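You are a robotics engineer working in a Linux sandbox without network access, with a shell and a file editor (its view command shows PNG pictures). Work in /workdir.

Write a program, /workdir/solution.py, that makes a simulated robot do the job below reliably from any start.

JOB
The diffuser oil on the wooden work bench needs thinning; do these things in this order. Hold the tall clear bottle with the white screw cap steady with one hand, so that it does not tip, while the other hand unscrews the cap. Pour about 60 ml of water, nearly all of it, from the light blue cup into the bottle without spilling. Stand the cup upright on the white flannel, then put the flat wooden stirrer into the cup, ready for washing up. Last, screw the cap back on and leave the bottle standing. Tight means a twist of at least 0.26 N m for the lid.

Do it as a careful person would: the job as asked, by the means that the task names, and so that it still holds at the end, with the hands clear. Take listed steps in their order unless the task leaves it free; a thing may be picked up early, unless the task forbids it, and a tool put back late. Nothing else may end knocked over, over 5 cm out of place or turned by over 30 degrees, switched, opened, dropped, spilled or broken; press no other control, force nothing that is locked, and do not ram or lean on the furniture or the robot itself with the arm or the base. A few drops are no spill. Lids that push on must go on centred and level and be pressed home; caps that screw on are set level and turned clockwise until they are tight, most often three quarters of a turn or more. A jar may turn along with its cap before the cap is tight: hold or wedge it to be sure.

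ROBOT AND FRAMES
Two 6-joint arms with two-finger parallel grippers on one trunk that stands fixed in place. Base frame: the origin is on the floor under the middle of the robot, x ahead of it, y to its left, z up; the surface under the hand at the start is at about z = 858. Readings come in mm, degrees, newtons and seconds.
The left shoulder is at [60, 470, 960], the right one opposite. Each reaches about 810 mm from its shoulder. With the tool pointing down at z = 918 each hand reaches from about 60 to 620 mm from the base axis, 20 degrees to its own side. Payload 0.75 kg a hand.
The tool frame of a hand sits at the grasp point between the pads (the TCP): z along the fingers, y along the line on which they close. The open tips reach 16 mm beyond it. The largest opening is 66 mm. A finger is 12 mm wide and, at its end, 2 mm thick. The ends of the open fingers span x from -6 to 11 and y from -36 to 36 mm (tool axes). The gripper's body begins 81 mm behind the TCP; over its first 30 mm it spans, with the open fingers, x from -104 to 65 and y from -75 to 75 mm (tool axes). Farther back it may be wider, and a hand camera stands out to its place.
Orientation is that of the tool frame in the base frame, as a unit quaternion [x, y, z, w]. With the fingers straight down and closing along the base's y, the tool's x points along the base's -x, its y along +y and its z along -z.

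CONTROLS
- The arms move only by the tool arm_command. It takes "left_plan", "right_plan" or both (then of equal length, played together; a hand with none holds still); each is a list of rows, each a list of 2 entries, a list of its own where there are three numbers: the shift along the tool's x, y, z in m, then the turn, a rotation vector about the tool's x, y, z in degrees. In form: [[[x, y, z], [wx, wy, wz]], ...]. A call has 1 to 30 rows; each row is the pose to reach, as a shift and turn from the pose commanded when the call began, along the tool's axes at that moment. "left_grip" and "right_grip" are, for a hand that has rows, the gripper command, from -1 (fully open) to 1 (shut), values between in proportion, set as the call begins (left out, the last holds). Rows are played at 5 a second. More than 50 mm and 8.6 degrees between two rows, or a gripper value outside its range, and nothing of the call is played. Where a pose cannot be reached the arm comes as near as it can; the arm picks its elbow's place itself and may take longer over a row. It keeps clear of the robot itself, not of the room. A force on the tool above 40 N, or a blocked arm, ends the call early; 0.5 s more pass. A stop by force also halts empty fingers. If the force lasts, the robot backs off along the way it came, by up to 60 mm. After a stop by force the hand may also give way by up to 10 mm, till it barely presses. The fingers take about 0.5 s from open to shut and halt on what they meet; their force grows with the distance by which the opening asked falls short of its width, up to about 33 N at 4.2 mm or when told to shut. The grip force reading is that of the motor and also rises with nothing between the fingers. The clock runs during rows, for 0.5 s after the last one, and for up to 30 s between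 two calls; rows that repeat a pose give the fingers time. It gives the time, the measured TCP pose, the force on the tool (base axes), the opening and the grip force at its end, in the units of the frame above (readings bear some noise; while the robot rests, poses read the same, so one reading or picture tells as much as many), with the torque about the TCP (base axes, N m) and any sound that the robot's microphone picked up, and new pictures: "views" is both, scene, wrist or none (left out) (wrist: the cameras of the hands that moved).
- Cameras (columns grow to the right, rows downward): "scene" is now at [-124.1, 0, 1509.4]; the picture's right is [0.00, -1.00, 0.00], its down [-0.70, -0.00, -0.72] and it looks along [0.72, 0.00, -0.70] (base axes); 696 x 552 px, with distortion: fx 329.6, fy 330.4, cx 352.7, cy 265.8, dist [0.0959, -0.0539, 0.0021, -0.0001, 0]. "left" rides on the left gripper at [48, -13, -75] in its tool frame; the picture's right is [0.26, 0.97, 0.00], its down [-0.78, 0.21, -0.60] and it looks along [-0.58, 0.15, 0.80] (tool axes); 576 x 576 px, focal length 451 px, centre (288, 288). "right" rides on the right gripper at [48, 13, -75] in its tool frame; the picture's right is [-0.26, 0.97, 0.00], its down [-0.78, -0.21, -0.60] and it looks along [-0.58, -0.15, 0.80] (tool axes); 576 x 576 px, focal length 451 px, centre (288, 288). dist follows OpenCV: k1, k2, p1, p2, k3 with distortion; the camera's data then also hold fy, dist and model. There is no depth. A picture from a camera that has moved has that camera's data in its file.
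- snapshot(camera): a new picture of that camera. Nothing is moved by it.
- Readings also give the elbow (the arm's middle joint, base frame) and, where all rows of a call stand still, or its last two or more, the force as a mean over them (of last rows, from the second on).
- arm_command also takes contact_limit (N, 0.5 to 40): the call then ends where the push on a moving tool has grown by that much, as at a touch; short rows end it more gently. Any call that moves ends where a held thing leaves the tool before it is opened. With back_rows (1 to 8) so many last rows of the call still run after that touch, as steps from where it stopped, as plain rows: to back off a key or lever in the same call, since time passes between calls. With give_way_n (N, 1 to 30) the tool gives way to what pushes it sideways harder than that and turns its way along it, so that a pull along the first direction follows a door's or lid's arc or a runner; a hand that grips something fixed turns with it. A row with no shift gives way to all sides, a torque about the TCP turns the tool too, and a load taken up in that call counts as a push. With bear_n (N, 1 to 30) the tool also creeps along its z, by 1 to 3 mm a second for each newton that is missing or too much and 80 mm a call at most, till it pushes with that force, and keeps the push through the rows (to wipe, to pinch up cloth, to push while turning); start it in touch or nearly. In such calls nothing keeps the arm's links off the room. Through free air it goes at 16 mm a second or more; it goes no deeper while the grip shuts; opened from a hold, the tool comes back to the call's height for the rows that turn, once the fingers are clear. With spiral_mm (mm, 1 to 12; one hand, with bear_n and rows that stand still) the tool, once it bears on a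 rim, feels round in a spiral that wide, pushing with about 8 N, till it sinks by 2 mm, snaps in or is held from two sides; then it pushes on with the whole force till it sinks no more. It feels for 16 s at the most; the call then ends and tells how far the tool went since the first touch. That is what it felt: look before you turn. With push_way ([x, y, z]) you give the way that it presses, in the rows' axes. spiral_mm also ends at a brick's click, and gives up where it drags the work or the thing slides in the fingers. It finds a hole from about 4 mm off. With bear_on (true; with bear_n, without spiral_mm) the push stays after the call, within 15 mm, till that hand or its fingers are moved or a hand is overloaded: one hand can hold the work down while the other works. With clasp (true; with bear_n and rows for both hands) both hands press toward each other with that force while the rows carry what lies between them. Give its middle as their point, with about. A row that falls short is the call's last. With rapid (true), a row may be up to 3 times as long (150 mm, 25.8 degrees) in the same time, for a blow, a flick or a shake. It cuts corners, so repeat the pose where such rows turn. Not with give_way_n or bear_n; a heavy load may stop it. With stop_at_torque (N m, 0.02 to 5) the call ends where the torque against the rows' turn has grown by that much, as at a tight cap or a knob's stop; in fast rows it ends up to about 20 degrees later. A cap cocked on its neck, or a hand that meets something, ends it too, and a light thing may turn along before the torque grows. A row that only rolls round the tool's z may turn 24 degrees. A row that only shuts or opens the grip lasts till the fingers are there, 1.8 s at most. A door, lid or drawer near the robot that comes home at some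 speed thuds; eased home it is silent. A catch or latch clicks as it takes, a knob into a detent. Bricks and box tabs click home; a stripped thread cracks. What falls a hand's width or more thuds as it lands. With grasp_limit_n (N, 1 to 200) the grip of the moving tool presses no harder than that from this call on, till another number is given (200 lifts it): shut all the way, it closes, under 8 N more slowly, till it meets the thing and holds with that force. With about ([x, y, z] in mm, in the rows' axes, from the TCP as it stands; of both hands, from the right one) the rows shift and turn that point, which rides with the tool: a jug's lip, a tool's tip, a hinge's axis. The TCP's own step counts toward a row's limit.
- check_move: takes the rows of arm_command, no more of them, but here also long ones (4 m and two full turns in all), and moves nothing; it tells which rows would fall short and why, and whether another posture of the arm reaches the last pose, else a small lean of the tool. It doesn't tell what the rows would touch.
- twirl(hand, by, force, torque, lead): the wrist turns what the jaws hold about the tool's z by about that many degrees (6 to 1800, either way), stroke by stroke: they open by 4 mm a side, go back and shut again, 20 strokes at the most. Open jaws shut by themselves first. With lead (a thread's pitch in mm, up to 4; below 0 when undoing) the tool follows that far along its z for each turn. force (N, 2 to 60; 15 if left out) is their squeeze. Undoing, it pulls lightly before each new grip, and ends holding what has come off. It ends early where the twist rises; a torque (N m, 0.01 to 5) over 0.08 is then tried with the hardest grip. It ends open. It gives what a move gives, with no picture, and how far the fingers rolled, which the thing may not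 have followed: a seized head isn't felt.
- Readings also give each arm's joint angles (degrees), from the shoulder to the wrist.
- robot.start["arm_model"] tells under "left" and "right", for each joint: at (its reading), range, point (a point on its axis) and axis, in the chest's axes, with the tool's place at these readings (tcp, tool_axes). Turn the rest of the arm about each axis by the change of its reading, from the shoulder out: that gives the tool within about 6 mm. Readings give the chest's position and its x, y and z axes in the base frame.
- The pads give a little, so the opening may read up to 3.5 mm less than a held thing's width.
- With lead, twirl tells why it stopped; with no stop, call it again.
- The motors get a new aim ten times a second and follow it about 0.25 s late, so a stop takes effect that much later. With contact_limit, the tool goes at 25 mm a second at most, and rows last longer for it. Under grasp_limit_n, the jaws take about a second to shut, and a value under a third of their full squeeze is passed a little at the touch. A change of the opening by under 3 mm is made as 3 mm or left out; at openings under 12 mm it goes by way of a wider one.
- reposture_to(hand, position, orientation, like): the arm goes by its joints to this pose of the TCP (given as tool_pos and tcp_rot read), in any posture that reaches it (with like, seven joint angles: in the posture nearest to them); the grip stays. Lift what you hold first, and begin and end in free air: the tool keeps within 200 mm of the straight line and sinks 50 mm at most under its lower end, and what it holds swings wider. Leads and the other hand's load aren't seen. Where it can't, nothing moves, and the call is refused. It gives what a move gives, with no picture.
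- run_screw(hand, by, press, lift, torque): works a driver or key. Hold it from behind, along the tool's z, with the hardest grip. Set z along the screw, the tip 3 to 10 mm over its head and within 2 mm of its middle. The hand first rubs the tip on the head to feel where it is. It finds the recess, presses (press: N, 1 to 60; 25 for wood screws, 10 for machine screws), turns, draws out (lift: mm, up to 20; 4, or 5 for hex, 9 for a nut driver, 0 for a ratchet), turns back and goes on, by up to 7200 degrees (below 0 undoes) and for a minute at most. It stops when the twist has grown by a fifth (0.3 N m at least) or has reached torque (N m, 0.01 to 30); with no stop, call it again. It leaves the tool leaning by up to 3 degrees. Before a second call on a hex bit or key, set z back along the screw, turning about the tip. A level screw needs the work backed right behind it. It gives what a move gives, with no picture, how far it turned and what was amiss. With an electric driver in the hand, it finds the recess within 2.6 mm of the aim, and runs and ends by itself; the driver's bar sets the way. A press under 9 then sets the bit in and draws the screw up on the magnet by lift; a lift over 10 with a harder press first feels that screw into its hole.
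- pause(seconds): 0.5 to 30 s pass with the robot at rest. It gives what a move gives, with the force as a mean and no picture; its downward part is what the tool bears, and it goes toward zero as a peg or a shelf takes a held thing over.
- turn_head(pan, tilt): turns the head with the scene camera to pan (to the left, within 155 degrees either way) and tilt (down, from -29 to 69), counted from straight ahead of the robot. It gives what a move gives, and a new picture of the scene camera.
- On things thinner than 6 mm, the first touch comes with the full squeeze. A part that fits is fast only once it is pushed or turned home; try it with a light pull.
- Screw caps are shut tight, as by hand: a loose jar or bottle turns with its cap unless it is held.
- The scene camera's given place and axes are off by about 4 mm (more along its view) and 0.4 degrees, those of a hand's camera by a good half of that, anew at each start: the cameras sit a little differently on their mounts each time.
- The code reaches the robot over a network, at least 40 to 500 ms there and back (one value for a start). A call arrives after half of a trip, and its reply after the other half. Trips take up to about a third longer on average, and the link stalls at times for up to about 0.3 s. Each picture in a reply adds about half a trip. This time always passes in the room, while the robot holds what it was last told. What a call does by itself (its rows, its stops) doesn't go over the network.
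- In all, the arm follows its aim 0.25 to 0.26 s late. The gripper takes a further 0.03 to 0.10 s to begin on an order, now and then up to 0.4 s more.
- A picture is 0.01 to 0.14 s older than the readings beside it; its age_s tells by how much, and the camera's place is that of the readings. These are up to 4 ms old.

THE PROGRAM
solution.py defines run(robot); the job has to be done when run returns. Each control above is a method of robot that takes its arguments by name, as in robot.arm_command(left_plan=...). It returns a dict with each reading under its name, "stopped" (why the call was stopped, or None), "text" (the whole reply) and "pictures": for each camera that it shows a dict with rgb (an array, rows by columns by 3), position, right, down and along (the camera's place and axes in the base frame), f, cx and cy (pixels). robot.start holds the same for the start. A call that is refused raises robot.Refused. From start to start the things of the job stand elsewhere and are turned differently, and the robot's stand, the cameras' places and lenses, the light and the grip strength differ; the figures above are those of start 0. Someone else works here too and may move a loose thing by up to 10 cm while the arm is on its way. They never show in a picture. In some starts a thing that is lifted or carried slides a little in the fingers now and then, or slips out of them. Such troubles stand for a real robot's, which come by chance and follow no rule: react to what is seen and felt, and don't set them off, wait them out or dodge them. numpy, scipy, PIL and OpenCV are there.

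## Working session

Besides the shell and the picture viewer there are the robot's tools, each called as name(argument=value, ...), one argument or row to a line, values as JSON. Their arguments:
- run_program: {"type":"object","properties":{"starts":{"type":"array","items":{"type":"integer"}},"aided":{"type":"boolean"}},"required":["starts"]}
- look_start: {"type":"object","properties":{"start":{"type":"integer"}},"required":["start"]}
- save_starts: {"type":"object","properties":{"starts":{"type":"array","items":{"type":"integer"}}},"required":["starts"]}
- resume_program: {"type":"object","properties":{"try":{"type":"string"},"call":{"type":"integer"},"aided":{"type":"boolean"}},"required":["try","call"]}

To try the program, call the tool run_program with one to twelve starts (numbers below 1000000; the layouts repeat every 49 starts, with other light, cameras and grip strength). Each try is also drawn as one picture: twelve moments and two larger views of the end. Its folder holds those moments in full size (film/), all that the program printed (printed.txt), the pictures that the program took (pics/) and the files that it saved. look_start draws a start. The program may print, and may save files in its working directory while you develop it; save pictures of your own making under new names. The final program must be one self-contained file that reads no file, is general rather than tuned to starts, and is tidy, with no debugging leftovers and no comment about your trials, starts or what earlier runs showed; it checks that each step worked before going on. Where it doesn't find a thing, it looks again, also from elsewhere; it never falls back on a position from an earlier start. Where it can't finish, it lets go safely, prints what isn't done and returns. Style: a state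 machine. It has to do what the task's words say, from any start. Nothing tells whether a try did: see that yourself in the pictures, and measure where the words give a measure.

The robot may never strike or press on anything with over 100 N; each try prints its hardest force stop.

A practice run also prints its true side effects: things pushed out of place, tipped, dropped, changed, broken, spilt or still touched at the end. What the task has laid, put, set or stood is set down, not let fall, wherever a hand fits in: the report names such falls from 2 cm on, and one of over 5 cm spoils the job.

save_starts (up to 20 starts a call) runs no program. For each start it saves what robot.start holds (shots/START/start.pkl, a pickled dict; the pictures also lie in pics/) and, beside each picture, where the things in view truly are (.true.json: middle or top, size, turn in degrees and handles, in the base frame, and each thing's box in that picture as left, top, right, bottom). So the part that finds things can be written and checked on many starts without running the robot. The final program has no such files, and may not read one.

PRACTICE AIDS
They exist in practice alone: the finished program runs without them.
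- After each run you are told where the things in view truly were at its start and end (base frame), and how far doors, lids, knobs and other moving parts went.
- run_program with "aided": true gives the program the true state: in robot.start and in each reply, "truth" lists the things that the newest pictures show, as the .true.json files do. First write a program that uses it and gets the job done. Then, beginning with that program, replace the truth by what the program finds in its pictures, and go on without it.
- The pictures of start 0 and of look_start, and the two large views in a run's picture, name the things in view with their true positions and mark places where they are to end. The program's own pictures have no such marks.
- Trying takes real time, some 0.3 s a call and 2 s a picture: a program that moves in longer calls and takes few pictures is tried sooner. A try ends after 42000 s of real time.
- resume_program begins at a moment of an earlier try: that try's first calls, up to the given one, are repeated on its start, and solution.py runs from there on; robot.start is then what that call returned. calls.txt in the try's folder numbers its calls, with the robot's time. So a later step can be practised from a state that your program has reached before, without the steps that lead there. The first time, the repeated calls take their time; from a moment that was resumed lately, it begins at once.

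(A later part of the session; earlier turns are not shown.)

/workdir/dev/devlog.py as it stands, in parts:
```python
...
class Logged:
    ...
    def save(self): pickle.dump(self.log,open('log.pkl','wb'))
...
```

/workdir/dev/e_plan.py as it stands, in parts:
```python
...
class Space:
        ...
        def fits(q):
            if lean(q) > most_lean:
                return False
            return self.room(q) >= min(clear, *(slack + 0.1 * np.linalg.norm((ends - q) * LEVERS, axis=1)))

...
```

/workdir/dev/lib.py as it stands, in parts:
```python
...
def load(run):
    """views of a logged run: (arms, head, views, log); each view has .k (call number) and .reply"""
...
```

View /workdir/m.png

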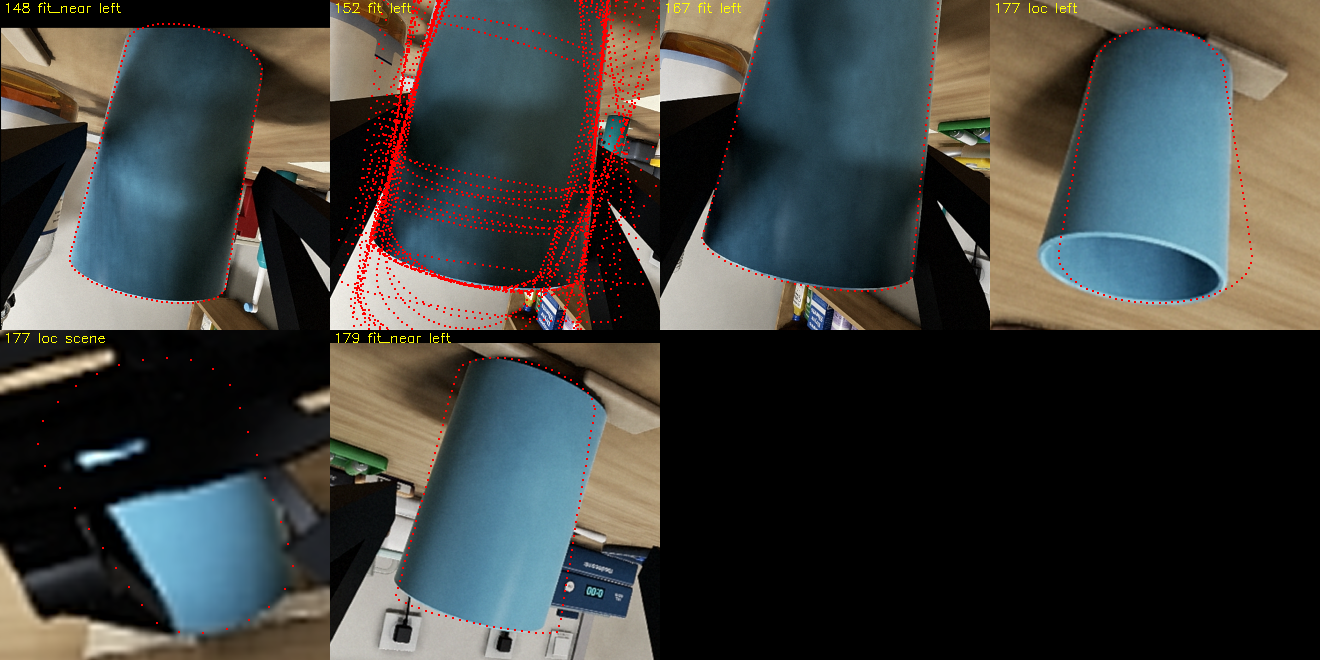

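```bash
cd /workdir/dev; python - <<'E'
import pickle,numpy as np,cv2
from PIL import Image
run='/workdir/runs/038_start33'
log=pickle.load(open(run+'/log.pkl','rb')); F=pickle.load(open(run+'/fits.pkl','rb'))
ims=[]
for k in range(153,201):
    for c,p in log[k][2].get('pictures',{}).items():
        if k<166 or k>180:
            o=cv2.resize(np.asarray(p['rgb'],np.uint8),(300,300),interpolation=cv2.INTER_AREA); cv2.putText(o,f'{k}{c}',(3,12),0,.45,(255,255,0),1); ims.append(o)
cols=5
ims+=[np.zeros_like(ims[0])]*(-len(ims)%cols)
Image.fromarray(np.vstack([np.hstack(ims[i:i+cols]) for i in range(0,len(ims),cols)])).save('/workdir/m.png')
E
cat lib.py; cat main.py
```

```text
import os
os.environ['OMP_NUM_THREADS']='1'; os.environ['OPENBLAS_NUM_THREADS']='1'
import glob,sys
_here=os.path.dirname(os.path.abspath(__file__))
for _f in sorted(glob.glob(_here+'/[a-z]_*.py'))+[_here+'/devlog.py']:
    exec(compile(open(_f).read(),_f,'exec'))
def load(run):
    """views of a logged run: (arms, head, views, log); each view has .k (call number) and .reply"""
    log=pickle.load(open(run+'/log.pkl','rb'))
    arms={h:Arm(h,log[0][2]) for h in HANDS}; head=Head(); views=[]
    for k,(n,kw,r) in enumerate(log):
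        for a in arms.values():
            if a.name+'_joint angles' in r: a.note(r)
        for c,p in r['pictures'].items():
            v=View(p,head if c=='scene' else arms[c]); v.k=k; v.reply=r; v.cam=c; views.append(v)
    return arms,head,views,log
from PIL import Image
def prep(run):
    arms,head,views,log=load(run); cs=[*arms.values(),head]
    if os.path.exists(run+'/cal.pkl'):
        errs,X=pickle.load(open(run+'/cal.pkl','rb'))
        for c,e in zip(cs,errs): c.error=e
    else:
        X=calibrate(views[3:23],cs); pickle.dump(([c.error for c in cs],X),open(run+'/cal.pkl','wb'))
    for v in views: v.place()
    balance(views[3:23],860.)
    return arms,head,views,log,X
def crop(v,pts,size=384,img=None,hull=True,pad=1.4):
    px=v.project(pts); c=(px.min(0)+px.max(0))/2; r=max(20,(px.max(0)-px.min(0)).max()/2*pad)
    if r>288: c=np.array([288,288.]); r=288
    s=size/(2*r); M=np.array([[s,0,size/2-s*c[0]],[0,s,size/2-s*c[1]]])
    if img is None: img=v.rgb
    elif img.ndim==2: img=np.repeat((np.nan_to_num(img,nan=.3)*255).astype(np.uint8)[...,None],3,2)
    o=cv2.warpAffine(img,M,(size,size),flags=cv2.INTER_CUBIC)
    if hull: px=v.project(outline(v,pts)[0]@pts)
    for p in px*s+M[:,2]: cv2.circle(o,(int(round(p[0])),int(round(p[1]))),1,(255,0,0),-1)
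    return o
def sheet(ims,cols,name='../m.png'):
    ims=list(ims)+[np.zeros_like(ims[0])]*(-len(ims)%cols)
    Image.fromarray(np.vstack([np.hstack(ims[i:i+cols]) for i in range(0,len(ims),cols)])).save(name)
def resumed(run,base):
    """views of a resumed run, with the calibration of the base run"""
    arms,head,_,_,_=prep('/workdir/runs/'+base); log=pickle.load(open('/workdir/runs/'+run+'/log.pkl','rb')); views=[]
    for k,(n,kw,r) in enumerate(log):
        for a in arms.values():
            if a.name+'_joint angles' in r: a.note(r)
        for c,p in r['pictures'].items():
            v=View(p,head if c=='scene' else arms[c]); v.k=k; v.reply=r; v.cam=c; views.append(v)
    return arms,head,views,log
NAMES={'bottle':'oil bottle','cup':'beaker','stirrer':'stirrer','flannel':'flannel'}
def tru(log,n):
    for _,_,r in log[:26]:
        for t in r.get('truth',[]):
            if NAMES[n] in t['name'] and (n!='flannel' or min(np.ptp(np.array(t['corners'])[:,:2],axis=0))>140): return t
def world(run):
    f='/workdir/runs/'+run+'/things.pkl'
    arms,head,views,log,X=prep('/workdir/runs/'+run); views=views[3:23]
    T=[Cup(),Bottle(),Stirrer(),Flannel()]
    if not os.path.exists(f):
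        z=np.percentile(X[(X[:,0]>200)&(X[:,0]<800)&(abs(X[:,2]-860)<30),2],20)
        pickle.dump([locate(t,views,level_grid((170,-700),(730,700),z),4)[0] for t in T],open(f,'wb'))
    for t,p in zip(T,pickle.load(open(f,'rb'))): t.pose=p
    return arms,head,views,log,T
class Run:
    """a logged job run: .job(state) restores a checkpoint, .view(J,k) rebuilds the picture of call k"""
    def __init__(s,name): s.name=name; s.log=pickle.load(open(f'/workdir/runs/{name}/log.pkl','rb'))
    def job(s,state): return restore(None,f'{s.name}/ck_{state}.pkl')[0]
    def at(s,J,k):
        for j in range(k,-1,-1):
            if 'left_joint angles' in s.log[j][2]:
                for a in J.arms.values(): a.note(s.log[j][2]); a.goal=a.joints
                return
    def view(s,J,k):
        s.at(J,k); (c,p),=s.log[k][2]['pictures'].items(); return View(p,J.arms.get(c,J.head))
    def truth(s,k,name):
        for j in range(k,-1,-1):
            t=truth(s.log[j][2],name)
            if t: return t
def six(a,b): d=np.linalg.inv(a)@b; return np.r_[d[:3,3],Rot.from_matrix(d[:3,:3]).as_rotvec(degrees=True)]
def run(robot):
    global ROBOT,JOB
    ROBOT=robot=Logged(robot); spy(); t0=time.time(); cfg=eval(open('/workdir/dev/par.txt').read())
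    JOB=restore(robot,cfg['ck'])[0] if cfg.get('ck') else Job(robot); seen=set()
    def wrap(state):
        f=getattr(Job,state)
        def w(J):
            if state=='calibrate_arms' and cfg.get('state'): return cfg['state']
            if state==cfg.get('stop') or time.time()-t0>cfg.get('cap',9e9): return None
            say('==',state,'%.0fs'%(time.time()-t0))
            if J.bench and state not in seen and state!='find_things':
                for v in J.views: v.__dict__.pop('tints',0); v.__dict__.pop('black',0)
                checkpoint(robot,(J,state),state); seen.add(state)
            try: return f(J)
            except Exception as t:
                say('TROUBLE',repr(t)); say(' < '.join(f.name+str(f.lineno) for f in traceback.extract_tb(t.__traceback__)[::-1] if f.name!='w')); raise
        setattr(Job,state,w)
    exec(open('/workdir/dev/'+cfg['fix']).read() if cfg.get('fix') else '',globals())
    for state in [*STEPS,'recover','make_room','give_up']: wrap(state)
    try: JOB.run()
    finally:
        say('== end','%.0fs'%(time.time()-t0))
        open('say.txt','w').write('\n'.join(LOG)+'\n'); pickle.dump(FITS,open('fits.pkl','wb')); robot.save()
```

View /workdir/m.png

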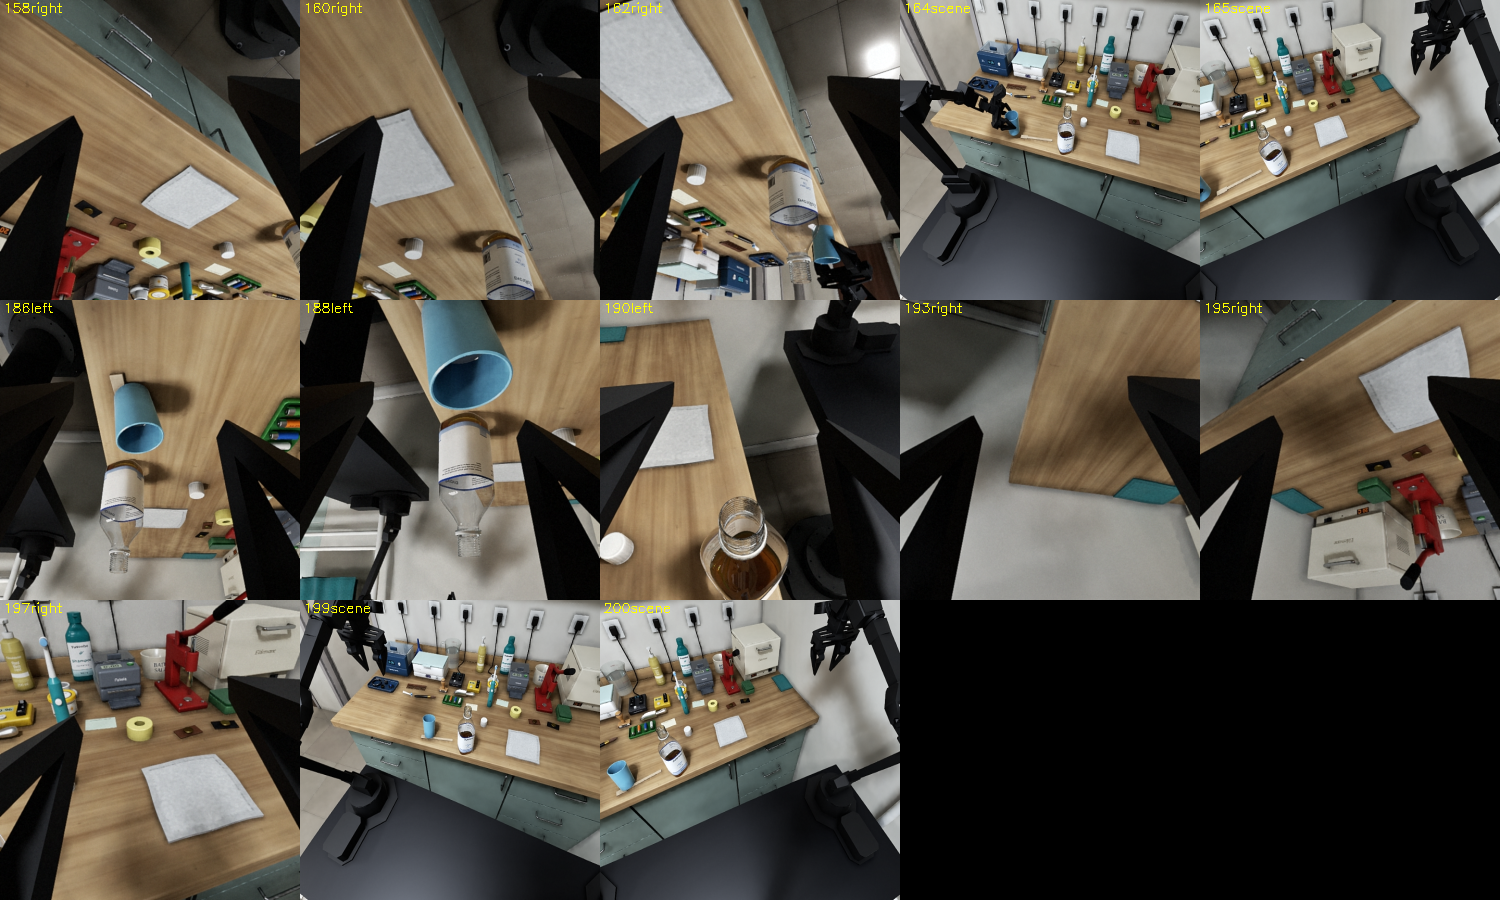

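```bash
cd /workdir/dev; cat devlog.py ed.py; for s in 22 32 34 35 36 38 39; do grep -h "TROUBLE\|hook \|== end" ../runs/038_start$s/say.txt | cut -c1-130 | sed "s/^/$s/;s/  */ /g"; done; head -c 600 ../runs/038_start33/calls.txt; ls ../runs/038_start33/pics | head -5
```

```text
import pickle, time
class Logged:
    def __init__(self, robot):
        self._r=robot; self.start=robot.start; self.Refused=robot.Refused; self.log=[('start',{},robot.start)]
    def __getattr__(self,name):
        def f(**kw):
            r=getattr(self._r,name)(**kw); self.log.append((name,kw,r)); return r
        return f
    def save(self): pickle.dump(self.log,open('log.pkl','wb'))
np.set_printoptions(suppress=True,linewidth=200,precision=1)
def truth(r,name):
    for t in r.get('truth',[]):
        if name in t['name']: return t
class _P(pickle.Pickler):
    def persistent_id(self,o):
        if isinstance(o,Logged): return 'ROBOT'
        n=getattr(o,'__name__',None) if callable(o) else None
        if n and globals().get(n) is o and o.__module__==Logged.__module__: return n
class _U(pickle.Unpickler):
    def persistent_load(self,n): return self.robot if n=='ROBOT' else globals()[n]
def checkpoint(robot,obj,name):
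    with open(f'ck_{name}.pkl','wb') as f: _P(f).dump(obj)
def restore(robot,path):
    u=_U(open('/workdir/runs/'+path,'rb')); u.robot=robot
    return u.load()
def after_survey(robot,run):
    log=pickle.load(open(f'/workdir/runs/{run}/log.pkl','rb')); st=robot.start; robot.start=log[0][2]
    d=Driver(robot); robot.start=st
    for c,e in zip([*d.arms.values(),d.head],pickle.load(open(f'/workdir/runs/{run}/cal.pkl','rb'))[0]): c.error=e
    for a in d.arms.values(): a.note(st); d.rejoin(a); d.anchor(a)
    return d
def brief(r):
    return ' | '.join(l for l in r['text'].split('\n') if not any(k in l for k in ('tool_pos','tcp_rot','joint angles','elbow','chest','head pan','allow a turn')))
def tr(d,*names):
    return '; '.join('%s %s y%s t%s'%(n,t['centre'],t.get('yaw'),t.get('tilt')) for n in names for t in [truth(d.reply,n)] if t)
class Ed:
    def __init__(s,f): s.f='/workdir/dev/'+f; s.s=open(s.f).read()
    def __enter__(s): return s
    def __exit__(s,t,*a):
        if t is None: open(s.f,'w').write(s.s)
    def rep(s,a,b,n=1):
        assert s.s.count(a)==n,(s.s.count(a),a)
        s.s=s.s.replace(a,b)
    def span(s,a,b,new):
        i=s.s.index(a); j=s.s.index(b,i) if b else len(s.s)
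        s.s=s.s[:i]+new+s.s[j:]
22 204 hook True [488.0, -24.0, 1090.0] y-93.0 t21; [492.0, -14.0, 971.0] y-35.0 t0 [493.0, -15.0, 1072.0] y-94.0 t4; [493.0, -14.0,
22 259 == end 1078s
32 139 TROUBLE Trouble('the stirrer is not in front of the fingers')
32 225 hook True [352.0, 129.0, 1086.0] y-8.0 t16; [350.0, 117.0, 966.0] y104.0 t0 [351.0, 117.0, 1067.0] y-9.0 t1; [350.0, 117.0, 9
32 301 == end 1101s
34 223 hook True [485.0, -10.0, 1084.0] y107.0 t15; [489.0, 2.0, 965.0] y136.0 t0 [489.0, 2.0, 1065.0] y106.0 t1; [489.0, 2.0, 965.0
34 280 == end 1191s
35 106 TROUBLE Trouble('the cup has slid in the fingers')
35 231 hook True [446.0, -94.0, 1081.0] y-165.0 t26; [452.0, -85.0, 959.0] y-103.0 t0 [452.0, -86.0, 1071.0] y-162.0 t10; [453.0, -8
35 289 == end 1084s
36 179 hook True [513.0, 113.0, 1077.0] y-58.0 t17; [521.0, 105.0, 958.0] y15.0 t1 [520.0, 105.0, 1059.0] y-58.0 t0; [520.0, 105.0, 
36 238 == end 881s
38 51 TROUBLE Cramped('the left arm cannot reach where it has to go')
38 298 hook True [504.0, -127.0, 1095.0] y127.0 t15; [508.0, -118.0, 976.0] y42.0 t0 [508.0, -118.0, 1074.0] y126.0 t0; [508.0, -119
38 354 == end 1251s
39 206 hook True [386.0, 37.0, 1083.0] y-177.0 t17; [389.0, 28.0, 964.0] y-113.0 t0 [390.0, 28.0, 1064.0] y-178.0 t0; [390.0, 28.0, 
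39 265 == end 1004s
1 1.2 s turn_head
2 2.9 s turn_head
3 3.9 s reposture_to
4 4.8 s reposture_to
5 9.2 s arm_command
6 10.0 s arm_command
7 16.3 s arm_command
8 17.2 s arm_command
9 20.1 s arm_command
10 21.0 s arm_command
11 24.7 s arm_command
12 25.6 s arm_command
13 31.1 s arm_command
14 31.9 s arm_command
15 35.8 s arm_command
16 36.7 s arm_command
17 41.7 s arm_command
18 46.2 s arm_command
19 47.0 s arm_command
20 50.6 s arm_command
21 51.5 s arm_command
22 57.8 s arm_command
23 58.7 s arm_command
24 62.9 s arm_command
25 91.5 s arm_command
26 91.7 s snapshot
27 93.1 s turn_head
28 95.8 s arm_command
29 96000_left.json
000_left.png
000_right.json
000_right.png
000_scene.json
```

```bash
cd /workdir/dev; ./S 038_start35 98 135 | awk '!($1==106 && $2=="fit" && $NF<0.7)'; ./S 038_start35 215 262 | cut -c1-100; ./S 038_start32 132 141;  ./S 038_start22 190 206; python fits.py 038_start32 330 4 137 139; cp ../m.png ../m0.png;  python fits.py 038_start35 330 4 p106 227 228 229; python - <<'E'
from PIL import Image; import numpy as np
Image.fromarray(np.vstack([np.array(Image.open('/workdir/m0.png')),np.array(Image.open('/workdir/m.png'))])).save('/workdir/m.png')
E
```

```text
-- 038_start35
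 98 locate cup [440.2 87.6 845.3] 0.92 [ 0.2 -2.4 -0.4]
 100 fit_near held cup [ 1.2 -1. -0.8 0. 0. 0. ] 0.90
 102 fit_near held cup [ 0.5 -0.6 0.2 0. 0. 0. ] 0.79
 104 shut right cup 57.40 [-0.4 -0. 0.3 -0.4 -0. -0.1]
 106 fit held cup [ -2.2 0.1 -5.9 0.5 -13.1 0.5] 0.89
 106 fit held cup [-11.3 0.1 -4.6 0.6 -0.1 0.2] 0.89
 106 fit held cup [ 2.4 -0.2 -5.1 0.2 -12.6 0. ] 0.79
 106 fit held cup [-9.4 -0.2 -4.5 0.3 -0.4 0.2] 0.92
 106 fit held cup [ 1.5 -0.1 10.3 0.2 -11.5 0.1] 0.72
 106 fit held cup [-9.6 -0.1 9.6 0.4 -0.2 0.4] 0.87
 106 fit held cup [ 12.8 0.2 -3.4 0.5 -12.8 0.5] 0.88
 106 fit held cup [ 5. 0. -5.3 0.3 -0.6 -0.2] 0.82
 106 fit held cup [ 14.2 0.1 6.6 0.5 -12.9 0.3] 0.80
 106 fit held cup [ 6.4 -0.1 -4.4 0.5 -0.2 0.2] 0.90
 106 fit held cup [ 19.3 0.4 8.2 1.4 -14.3 0.3] 0.74
 106 fit held cup [ 6.4 -0.1 9.5 0.5 -0.2 0.3] 0.88
 106 fit held cup [ 7.2 -0.1 17.3 0.6 -0.2 0.3] 0.79
 106 TROUBLE Trouble('the cup has slid in the fingers')
 106 check_hold1251 < pick1320 < fetch1332 < _pour2
 106 == recover 431s
 119 locate bottle [453. -79.5 846.8] 0.92 [ 1. 3. -0.4]
 119 locate stirrer [270.2 1.6 846.4] 1.20 [ 1.1 0.5 -1.4]
 119 locate flannel [ 383.3 -428.3 845.2] 0.99 [-1.1 2.5 -0.4]
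 119 locate cap [ 288.2 -206.8 846. ] 1.16 [-1.8 3.2 0.3]
 119 == pour 483s
 121 fit held cup [-0.3 0.2 2.6 0.1 -2.6 0. ] 0.99
 126 touch [1.8 0.2 0.8] 1.3:5 0.0:7 0.0:9 0.0:-4
 128 let_go right [ 500. -240. 845.7]
 132 locate cup [ 500.3 -239. 847.4] 0.96 [0.3 1. 1.7]
 134 fit_near held cup [ 2.2 -0.4 -0.2 0. 0. 0. ] 0.79
-- 038_start35
 215 shut right cap 35.50 [ 0.4 -0.1 1. 0.2 -0.3 0. ]
 217 fit held cap [-0.4 -0.3 -0.3 0.1 -0.5 -0. ] 0.97
 221 locate bottle [453.4 -79.3 846.9] 0.96 [0.6 0.4 0.4]
 223 fit_near fit [ 0.3 -0.3 0. -0. 0. 0.2] 0.91 
 225 fit_near fit [-0. 0. 0.1 -0. 0. 0.4] 0.91 
 227 shut left bottle 34.00 [ 2.8 -0.4 1.7 -0.1 0.3 0. ]
 229 fit held cap [ 0.7 -0.2 -2.5 0.3 6.8 -0.1] 0.79
 231 hook True [446.0, -94.0, 1081.0] y-165.0 t26; [452.0, -85.0, 959.0] y-103.0 t0 [452.0, -86.0, 1
 238 == tighten 904s
 241 straddle_cap held cap [-7.2 -2.2 -2.1 0.4 -0.4 0. ] 0.80
 243 stride 0.17 -0.20 [452.0, -85.0, 1058.0] y159.0 t0; [452.0, -85.0, 960.0] y-103.0 t0
 244 stride 0.01 -0.23 [452.0, -85.0, 1058.0] y159.0 t0; [452.0, -85.0, 960.0] y-103.0 t0
 245 stride 0.07 -0.16 [452.0, -85.0, 1058.0] y159.0 t0; [452.0, -85.0, 960.0] y-103.0 t0
 246 stride 0.24 -0.18 [452.0, -85.0, 1058.0] y159.0 t0; [452.0, -85.0, 960.0] y-103.0 t0
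 248 shut right cap 34.50 [ 0.7 -0.9 -1.1 0.1 -0.1 -0.1]
 249 stride 0.25 0.15 [450.0, -87.0, 1058.0] y139.0 t1; [451.0, -86.0, 960.0] y-103.0 t1
 250 stride 0.10 0.27 [449.0, -88.0, 1058.0] y119.0 t1; [450.0, -87.0, 960.0] y-104.0 t1
 251 stride 0.24 0.01 [449.0, -88.0, 1057.0] y98.0 t1; [450.0, -87.0, 960.0] y-104.0 t1
 252 stride 0.34 -0.03 [449.0, -87.0, 1057.0] y78.0 t1; [450.0, -87.0, 960.0] y-104.0 t1
 255 shut right cap 33.80 [ 0.1 -0. -0.8 -0. -0.1 -0.2]
 256 stride 0.25 0.22 [449.0, -88.0, 1057.0] y58.0 t1; [450.0, -87.0, 960.0] y-104.0 t1
 257 stride 0.09 0.26 [448.0, -88.0, 1057.0] y38.0 t1; [450.0, -88.0, 960.0] y-104.0 t1
 258 stride 0.28 -0.09 [448.0, -88.0, 1056.0] y17.0 t1; [449.0, -88.0, 960.0] y-104.0 t1
 259 stride 0.34 -0.16 [448.0, -88.0, 1056.0] y-3.0 t1; [450.0, -88.0, 960.0] y-104.0 t1
 262 shut right cap 33.80 [-0. 0.7 -0.7 -0.1 0. -0.1]
-- 038_start32
 133 locate cup [ 452.6 -126.6 868.7] 0.88 [-0.8 -0.7 -1.1]
 133 inspect False
 133 == dip_stirrer 544s
 136 locate stirrer [413.2 204.9 861.7] 0.97 [ 0.9 -1.8 -1.1]
 139 fit_near fit [-2.2 1.8 -0. -0. 0. 2.2] 0.07 
 139 TROUBLE Trouble('the stirrer is not in front of the fingers')
 139 surround1300 < pick1315 < fetch1332 < dip_stirrer1722
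 139 == recover 564s
-- 038_start22
 190 fit held cap [ 1.2 0.1 -0.5 0.1 -4. -0. ] 0.91
 194 locate bottle [490.4 -14. 867.1] 0.90 [-0. 1.7 -0.4]
 196 fit_near fit [ 0.3 -0.1 -0.4 0. 0. 0.5] 0.92 
 198 fit_near fit [-0.2 -0.1 0.4 0. 0. 0.3] 0.89 
 200 shut left bottle 35.60 [ 1.6 -0.4 -0.1 0. 0.1 -0.1]
 202 fit held cap [-0.4 0.1 -9. 0.2 5.2 -0.4] 0.80
 204 hook True [488.0, -24.0, 1090.0] y-93.0 t21; [492.0, -14.0, 971.0] y-35.0 t0 [493.0, -15.0, 1072.0] y-94.0 t4; [493.0, -
```

View /workdir/m.png

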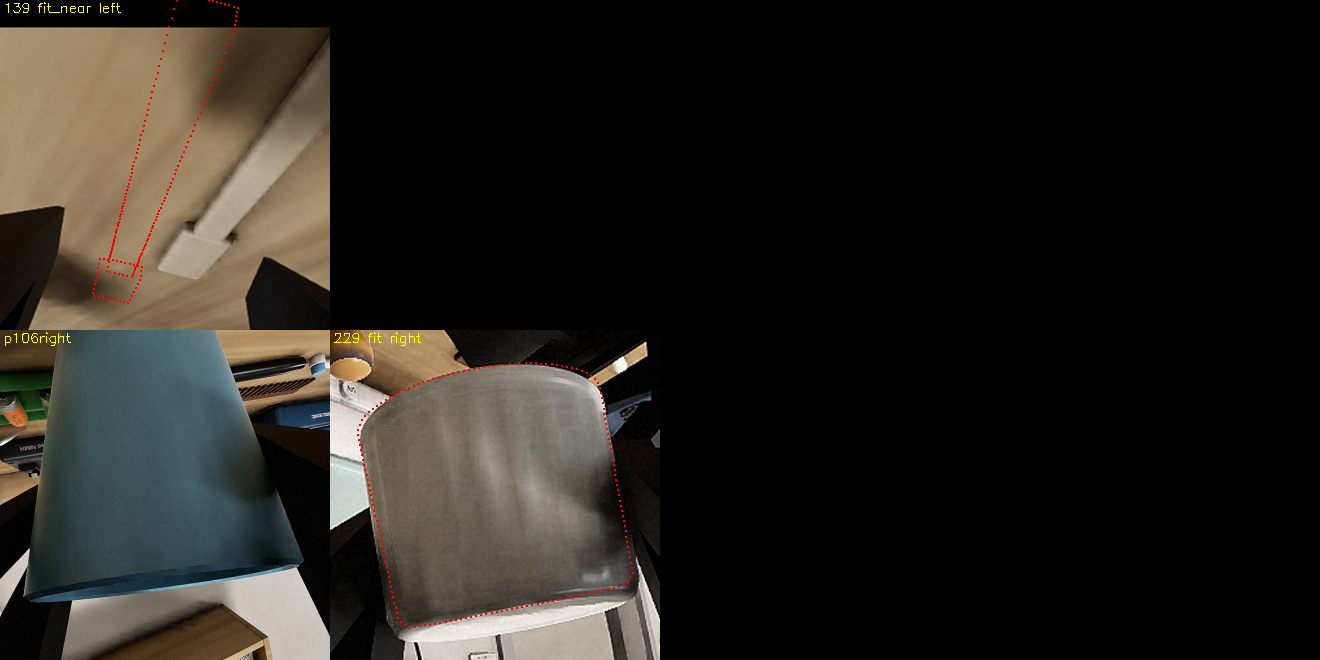

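```bash
cd /workdir/dev; cat mkset.py t26.py; ls ../runs/sets | wc -l
```

```text
from lib import *
from lib import _P
import copy,re
TN={'cap':('lid',15),'cup':('soaking beaker',42.5),'bottle':('diffuser oil bottle',106.5),'stirrer':('wooden stirrer',3)}
os.makedirs('../runs/sets',exist_ok=True); n=0
for name in sorted(os.listdir('../runs')):
    if name[:3] not in sys.argv[1:] or not os.path.exists(f'../runs/{name}/log.pkl'): continue
    R=Run(name); J=R.job('unscrew'); L=open(f'../runs/{name}/say.txt').read().split('\n'); out=[]
    off=np.mean([t.place+UP*TN[t.name][1]-tru(R.log,t.name)['centre'] for t in (J.cup,J.bottle)],0)
    for i,l in enumerate(L):
        w=l.split()
        if len(w)<4 or w[1] not in('check_hold','straddle_cap','fit_near'): continue
        th=w[3] if w[2]=='held' else next((m.split()[3] for m in L[i:i+5] if ' shut ' in m),None)
        if th is None or (w[1]=='fit_near' and th not in('cap','cup')): continue
        k=int(w[0]); v=R.view(J,k); ts=[t for t in R.log[k][2]['truth'] if t['name']==TN[th][0]]
        if not ts: continue
        t=min(ts,key=lambda t:np.linalg.norm(t['centre']-v.tool[:3,3])); tool=v.tool
        y=unit(tool[:3,1]*[1,1,0]); x=np.cross(y,UP)
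        if x@tool[:3,2]<0: x,y=-x,-y
        if th=='stirrer' and np.linalg.norm(t['centre'][:2]-tool[:2,3])>25 and x@(t['centre']-tool[:3,3])<0: x,y=-x,-y
        out.append(dict(run=name,k=k,kind=w[1],thing=th,view=v,true=frame(t['centre']+off-UP*TN[th][1]-(w[1]=='check_hold')*y*(y@(t['centre']+off-tool[:3,3])),np.c_[x,y,UP]),tilt=t.get('tilt',0),h=TN[th][1]))
    for a in J.arms.values(): a.thing=None
    with open(f'../runs/sets/{name}.pkl','wb') as f: _P(f).dump(out)
    n+=len(out)
print(n)
from lib import *
from multiprocessing import Pool
T={'cap':Cap(),'cup':Cup(),'bottle':Bottle(),'stirrer':Stirrer()}; th=sys.argv[1]; kinds=sys.argv[2].split(',')
def f(file):
    out=[]
    for c in restore(None,'sets/'+file):
        if c['thing']!=th or c['kind'] not in kinds or c['tilt']>8: continue
        rng=np.random.default_rng(c['k']); t=T[th]; t0=time.process_time()
        if c['kind']=='check_hold': g=nudged(c['true'],rng.normal(size=6)*[2.5,.3,2.5,.3,1.5,0]); p,s=fit_held(t,[c['view']],g,[5,.2,5,.3,3,.3])
        elif c['kind']=='fit_near': t.pose=nudged(c['true'],rng.normal(size=6)*[1.5,1.5,1,0,0,0]); p,s=t.fit_near(c['view'])
        else: g=nudged(c['true'],rng.normal(size=6)*[1.5,1.5,1.5,0,0,0]); p,s=fit_held(t,[c['view']],g,[2,2,2,.3,.3,0])
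        e=apply(np.linalg.inv(c['true'])@p,UP*c['h'])-UP*c['h']
        out.append((c['run'],c['k'],c['kind'],e,np.degrees(np.arccos(min(1,p[2,2])))-c['tilt'],s,time.process_time()-t0,crop(c['view'],apply(p,np.concatenate(t.shapes)),250,pad=1.25)))
    return out
with Pool(2) as p: A=sum(p.map(f,sorted(os.listdir('../runs/sets')),1),[])
for kind in kinds:
    B=[a for a in A if a[2]==kind]; E=np.array([a[3] for a in B]); n=np.linalg.norm(E-np.median(E,0),axis=1)
    print(kind,len(B),'med',np.median(E,0),'err',np.percentile(n,[50,90,97,100]),'tilt',np.percentile(np.abs([a[4] for a in B]),[50,90,97,100]),'share',np.percentile([a[5]*100 for a in B],[0,3,10,50]),'%.2fs'%np.mean([a[6] for a in B]))
A.sort(key=lambda a:-np.linalg.norm(a[3])-abs(a[4])/2)
for a in A[:12]: cv2.putText(a[7],'%s %d %s %.0f %.2f'%(a[0][9:],a[1],a[3].round().astype(int),a[4],a[5]),(2,12),0,.42,(255,255,0),1)
sheet([a[7] for a in A[:12]],6)
41
```

```bash
cd /workdir/dev; sed -i "s/        w=l.split()/        w=l.split()\n        if w[1:3]==['fit','held']:\n            w[1]='check_hold'\n            if L[i-1].split()[:3]==[w[0],'fit','held']: continue/" mkset.py; python mkset.py 038; time python t26.py cap check_hold,straddle_cap,fit_near; cp ../m.png ../m0.png; sed -i 's/^def f(file):/if len(sys.argv)>3: exec(sys.argv[3])\ndef f(file):/' t26.py;  python t26.py cap check_hold,straddle_cap,fit_near "Cap.shapes=[Cap.SHAPE,ring(17.6,29.3)]"
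```

```text
161
check_hold 155 med [0.4 0.1 0.5] err [1.6 3.3 6.4 7.2] tilt [0.6 1.7 4.5 7.5] share [40.5 51.4 61.3 80.5] 0.17s
straddle_cap 80 med [ 0.1 -0.   0.4] err [1.6 3.  4.9 6.3] tilt [0.3 0.7 0.8 0.9] share [48.3 56.6 61.7 73.6] 0.17s
fit_near 54 med [0.1 0.6 1. ] err [1.9 4.1 5.9 6.4] tilt [0. 0. 0. 0.] share [51.9 72.  82.5 91.3] 0.14s
check_hold 155 med [-0.5  0.   1.1] err [1.5 3.  3.8 6.6] tilt [ 0.8  3.6  6.2 11.7] share [38.3 47.4 52.5 70.7] 0.25s
straddle_cap 80 med [-0.5 -0.1  0.9] err [1.6 2.9 3.8 5. ] tilt [0.7 1.2 1.4 1.4] share [38.  43.3 47.4 60.4] 0.25s
fit_near 54 med [-0.3  0.6  1.3] err [1.7 3.9 5.1 6.3] tilt [0. 0. 0. 0.] share [57.5 67.6 73.1 79.6] 0.21s
real	0m26.024s
user	0m47.349s
sys	0m2.419s
```

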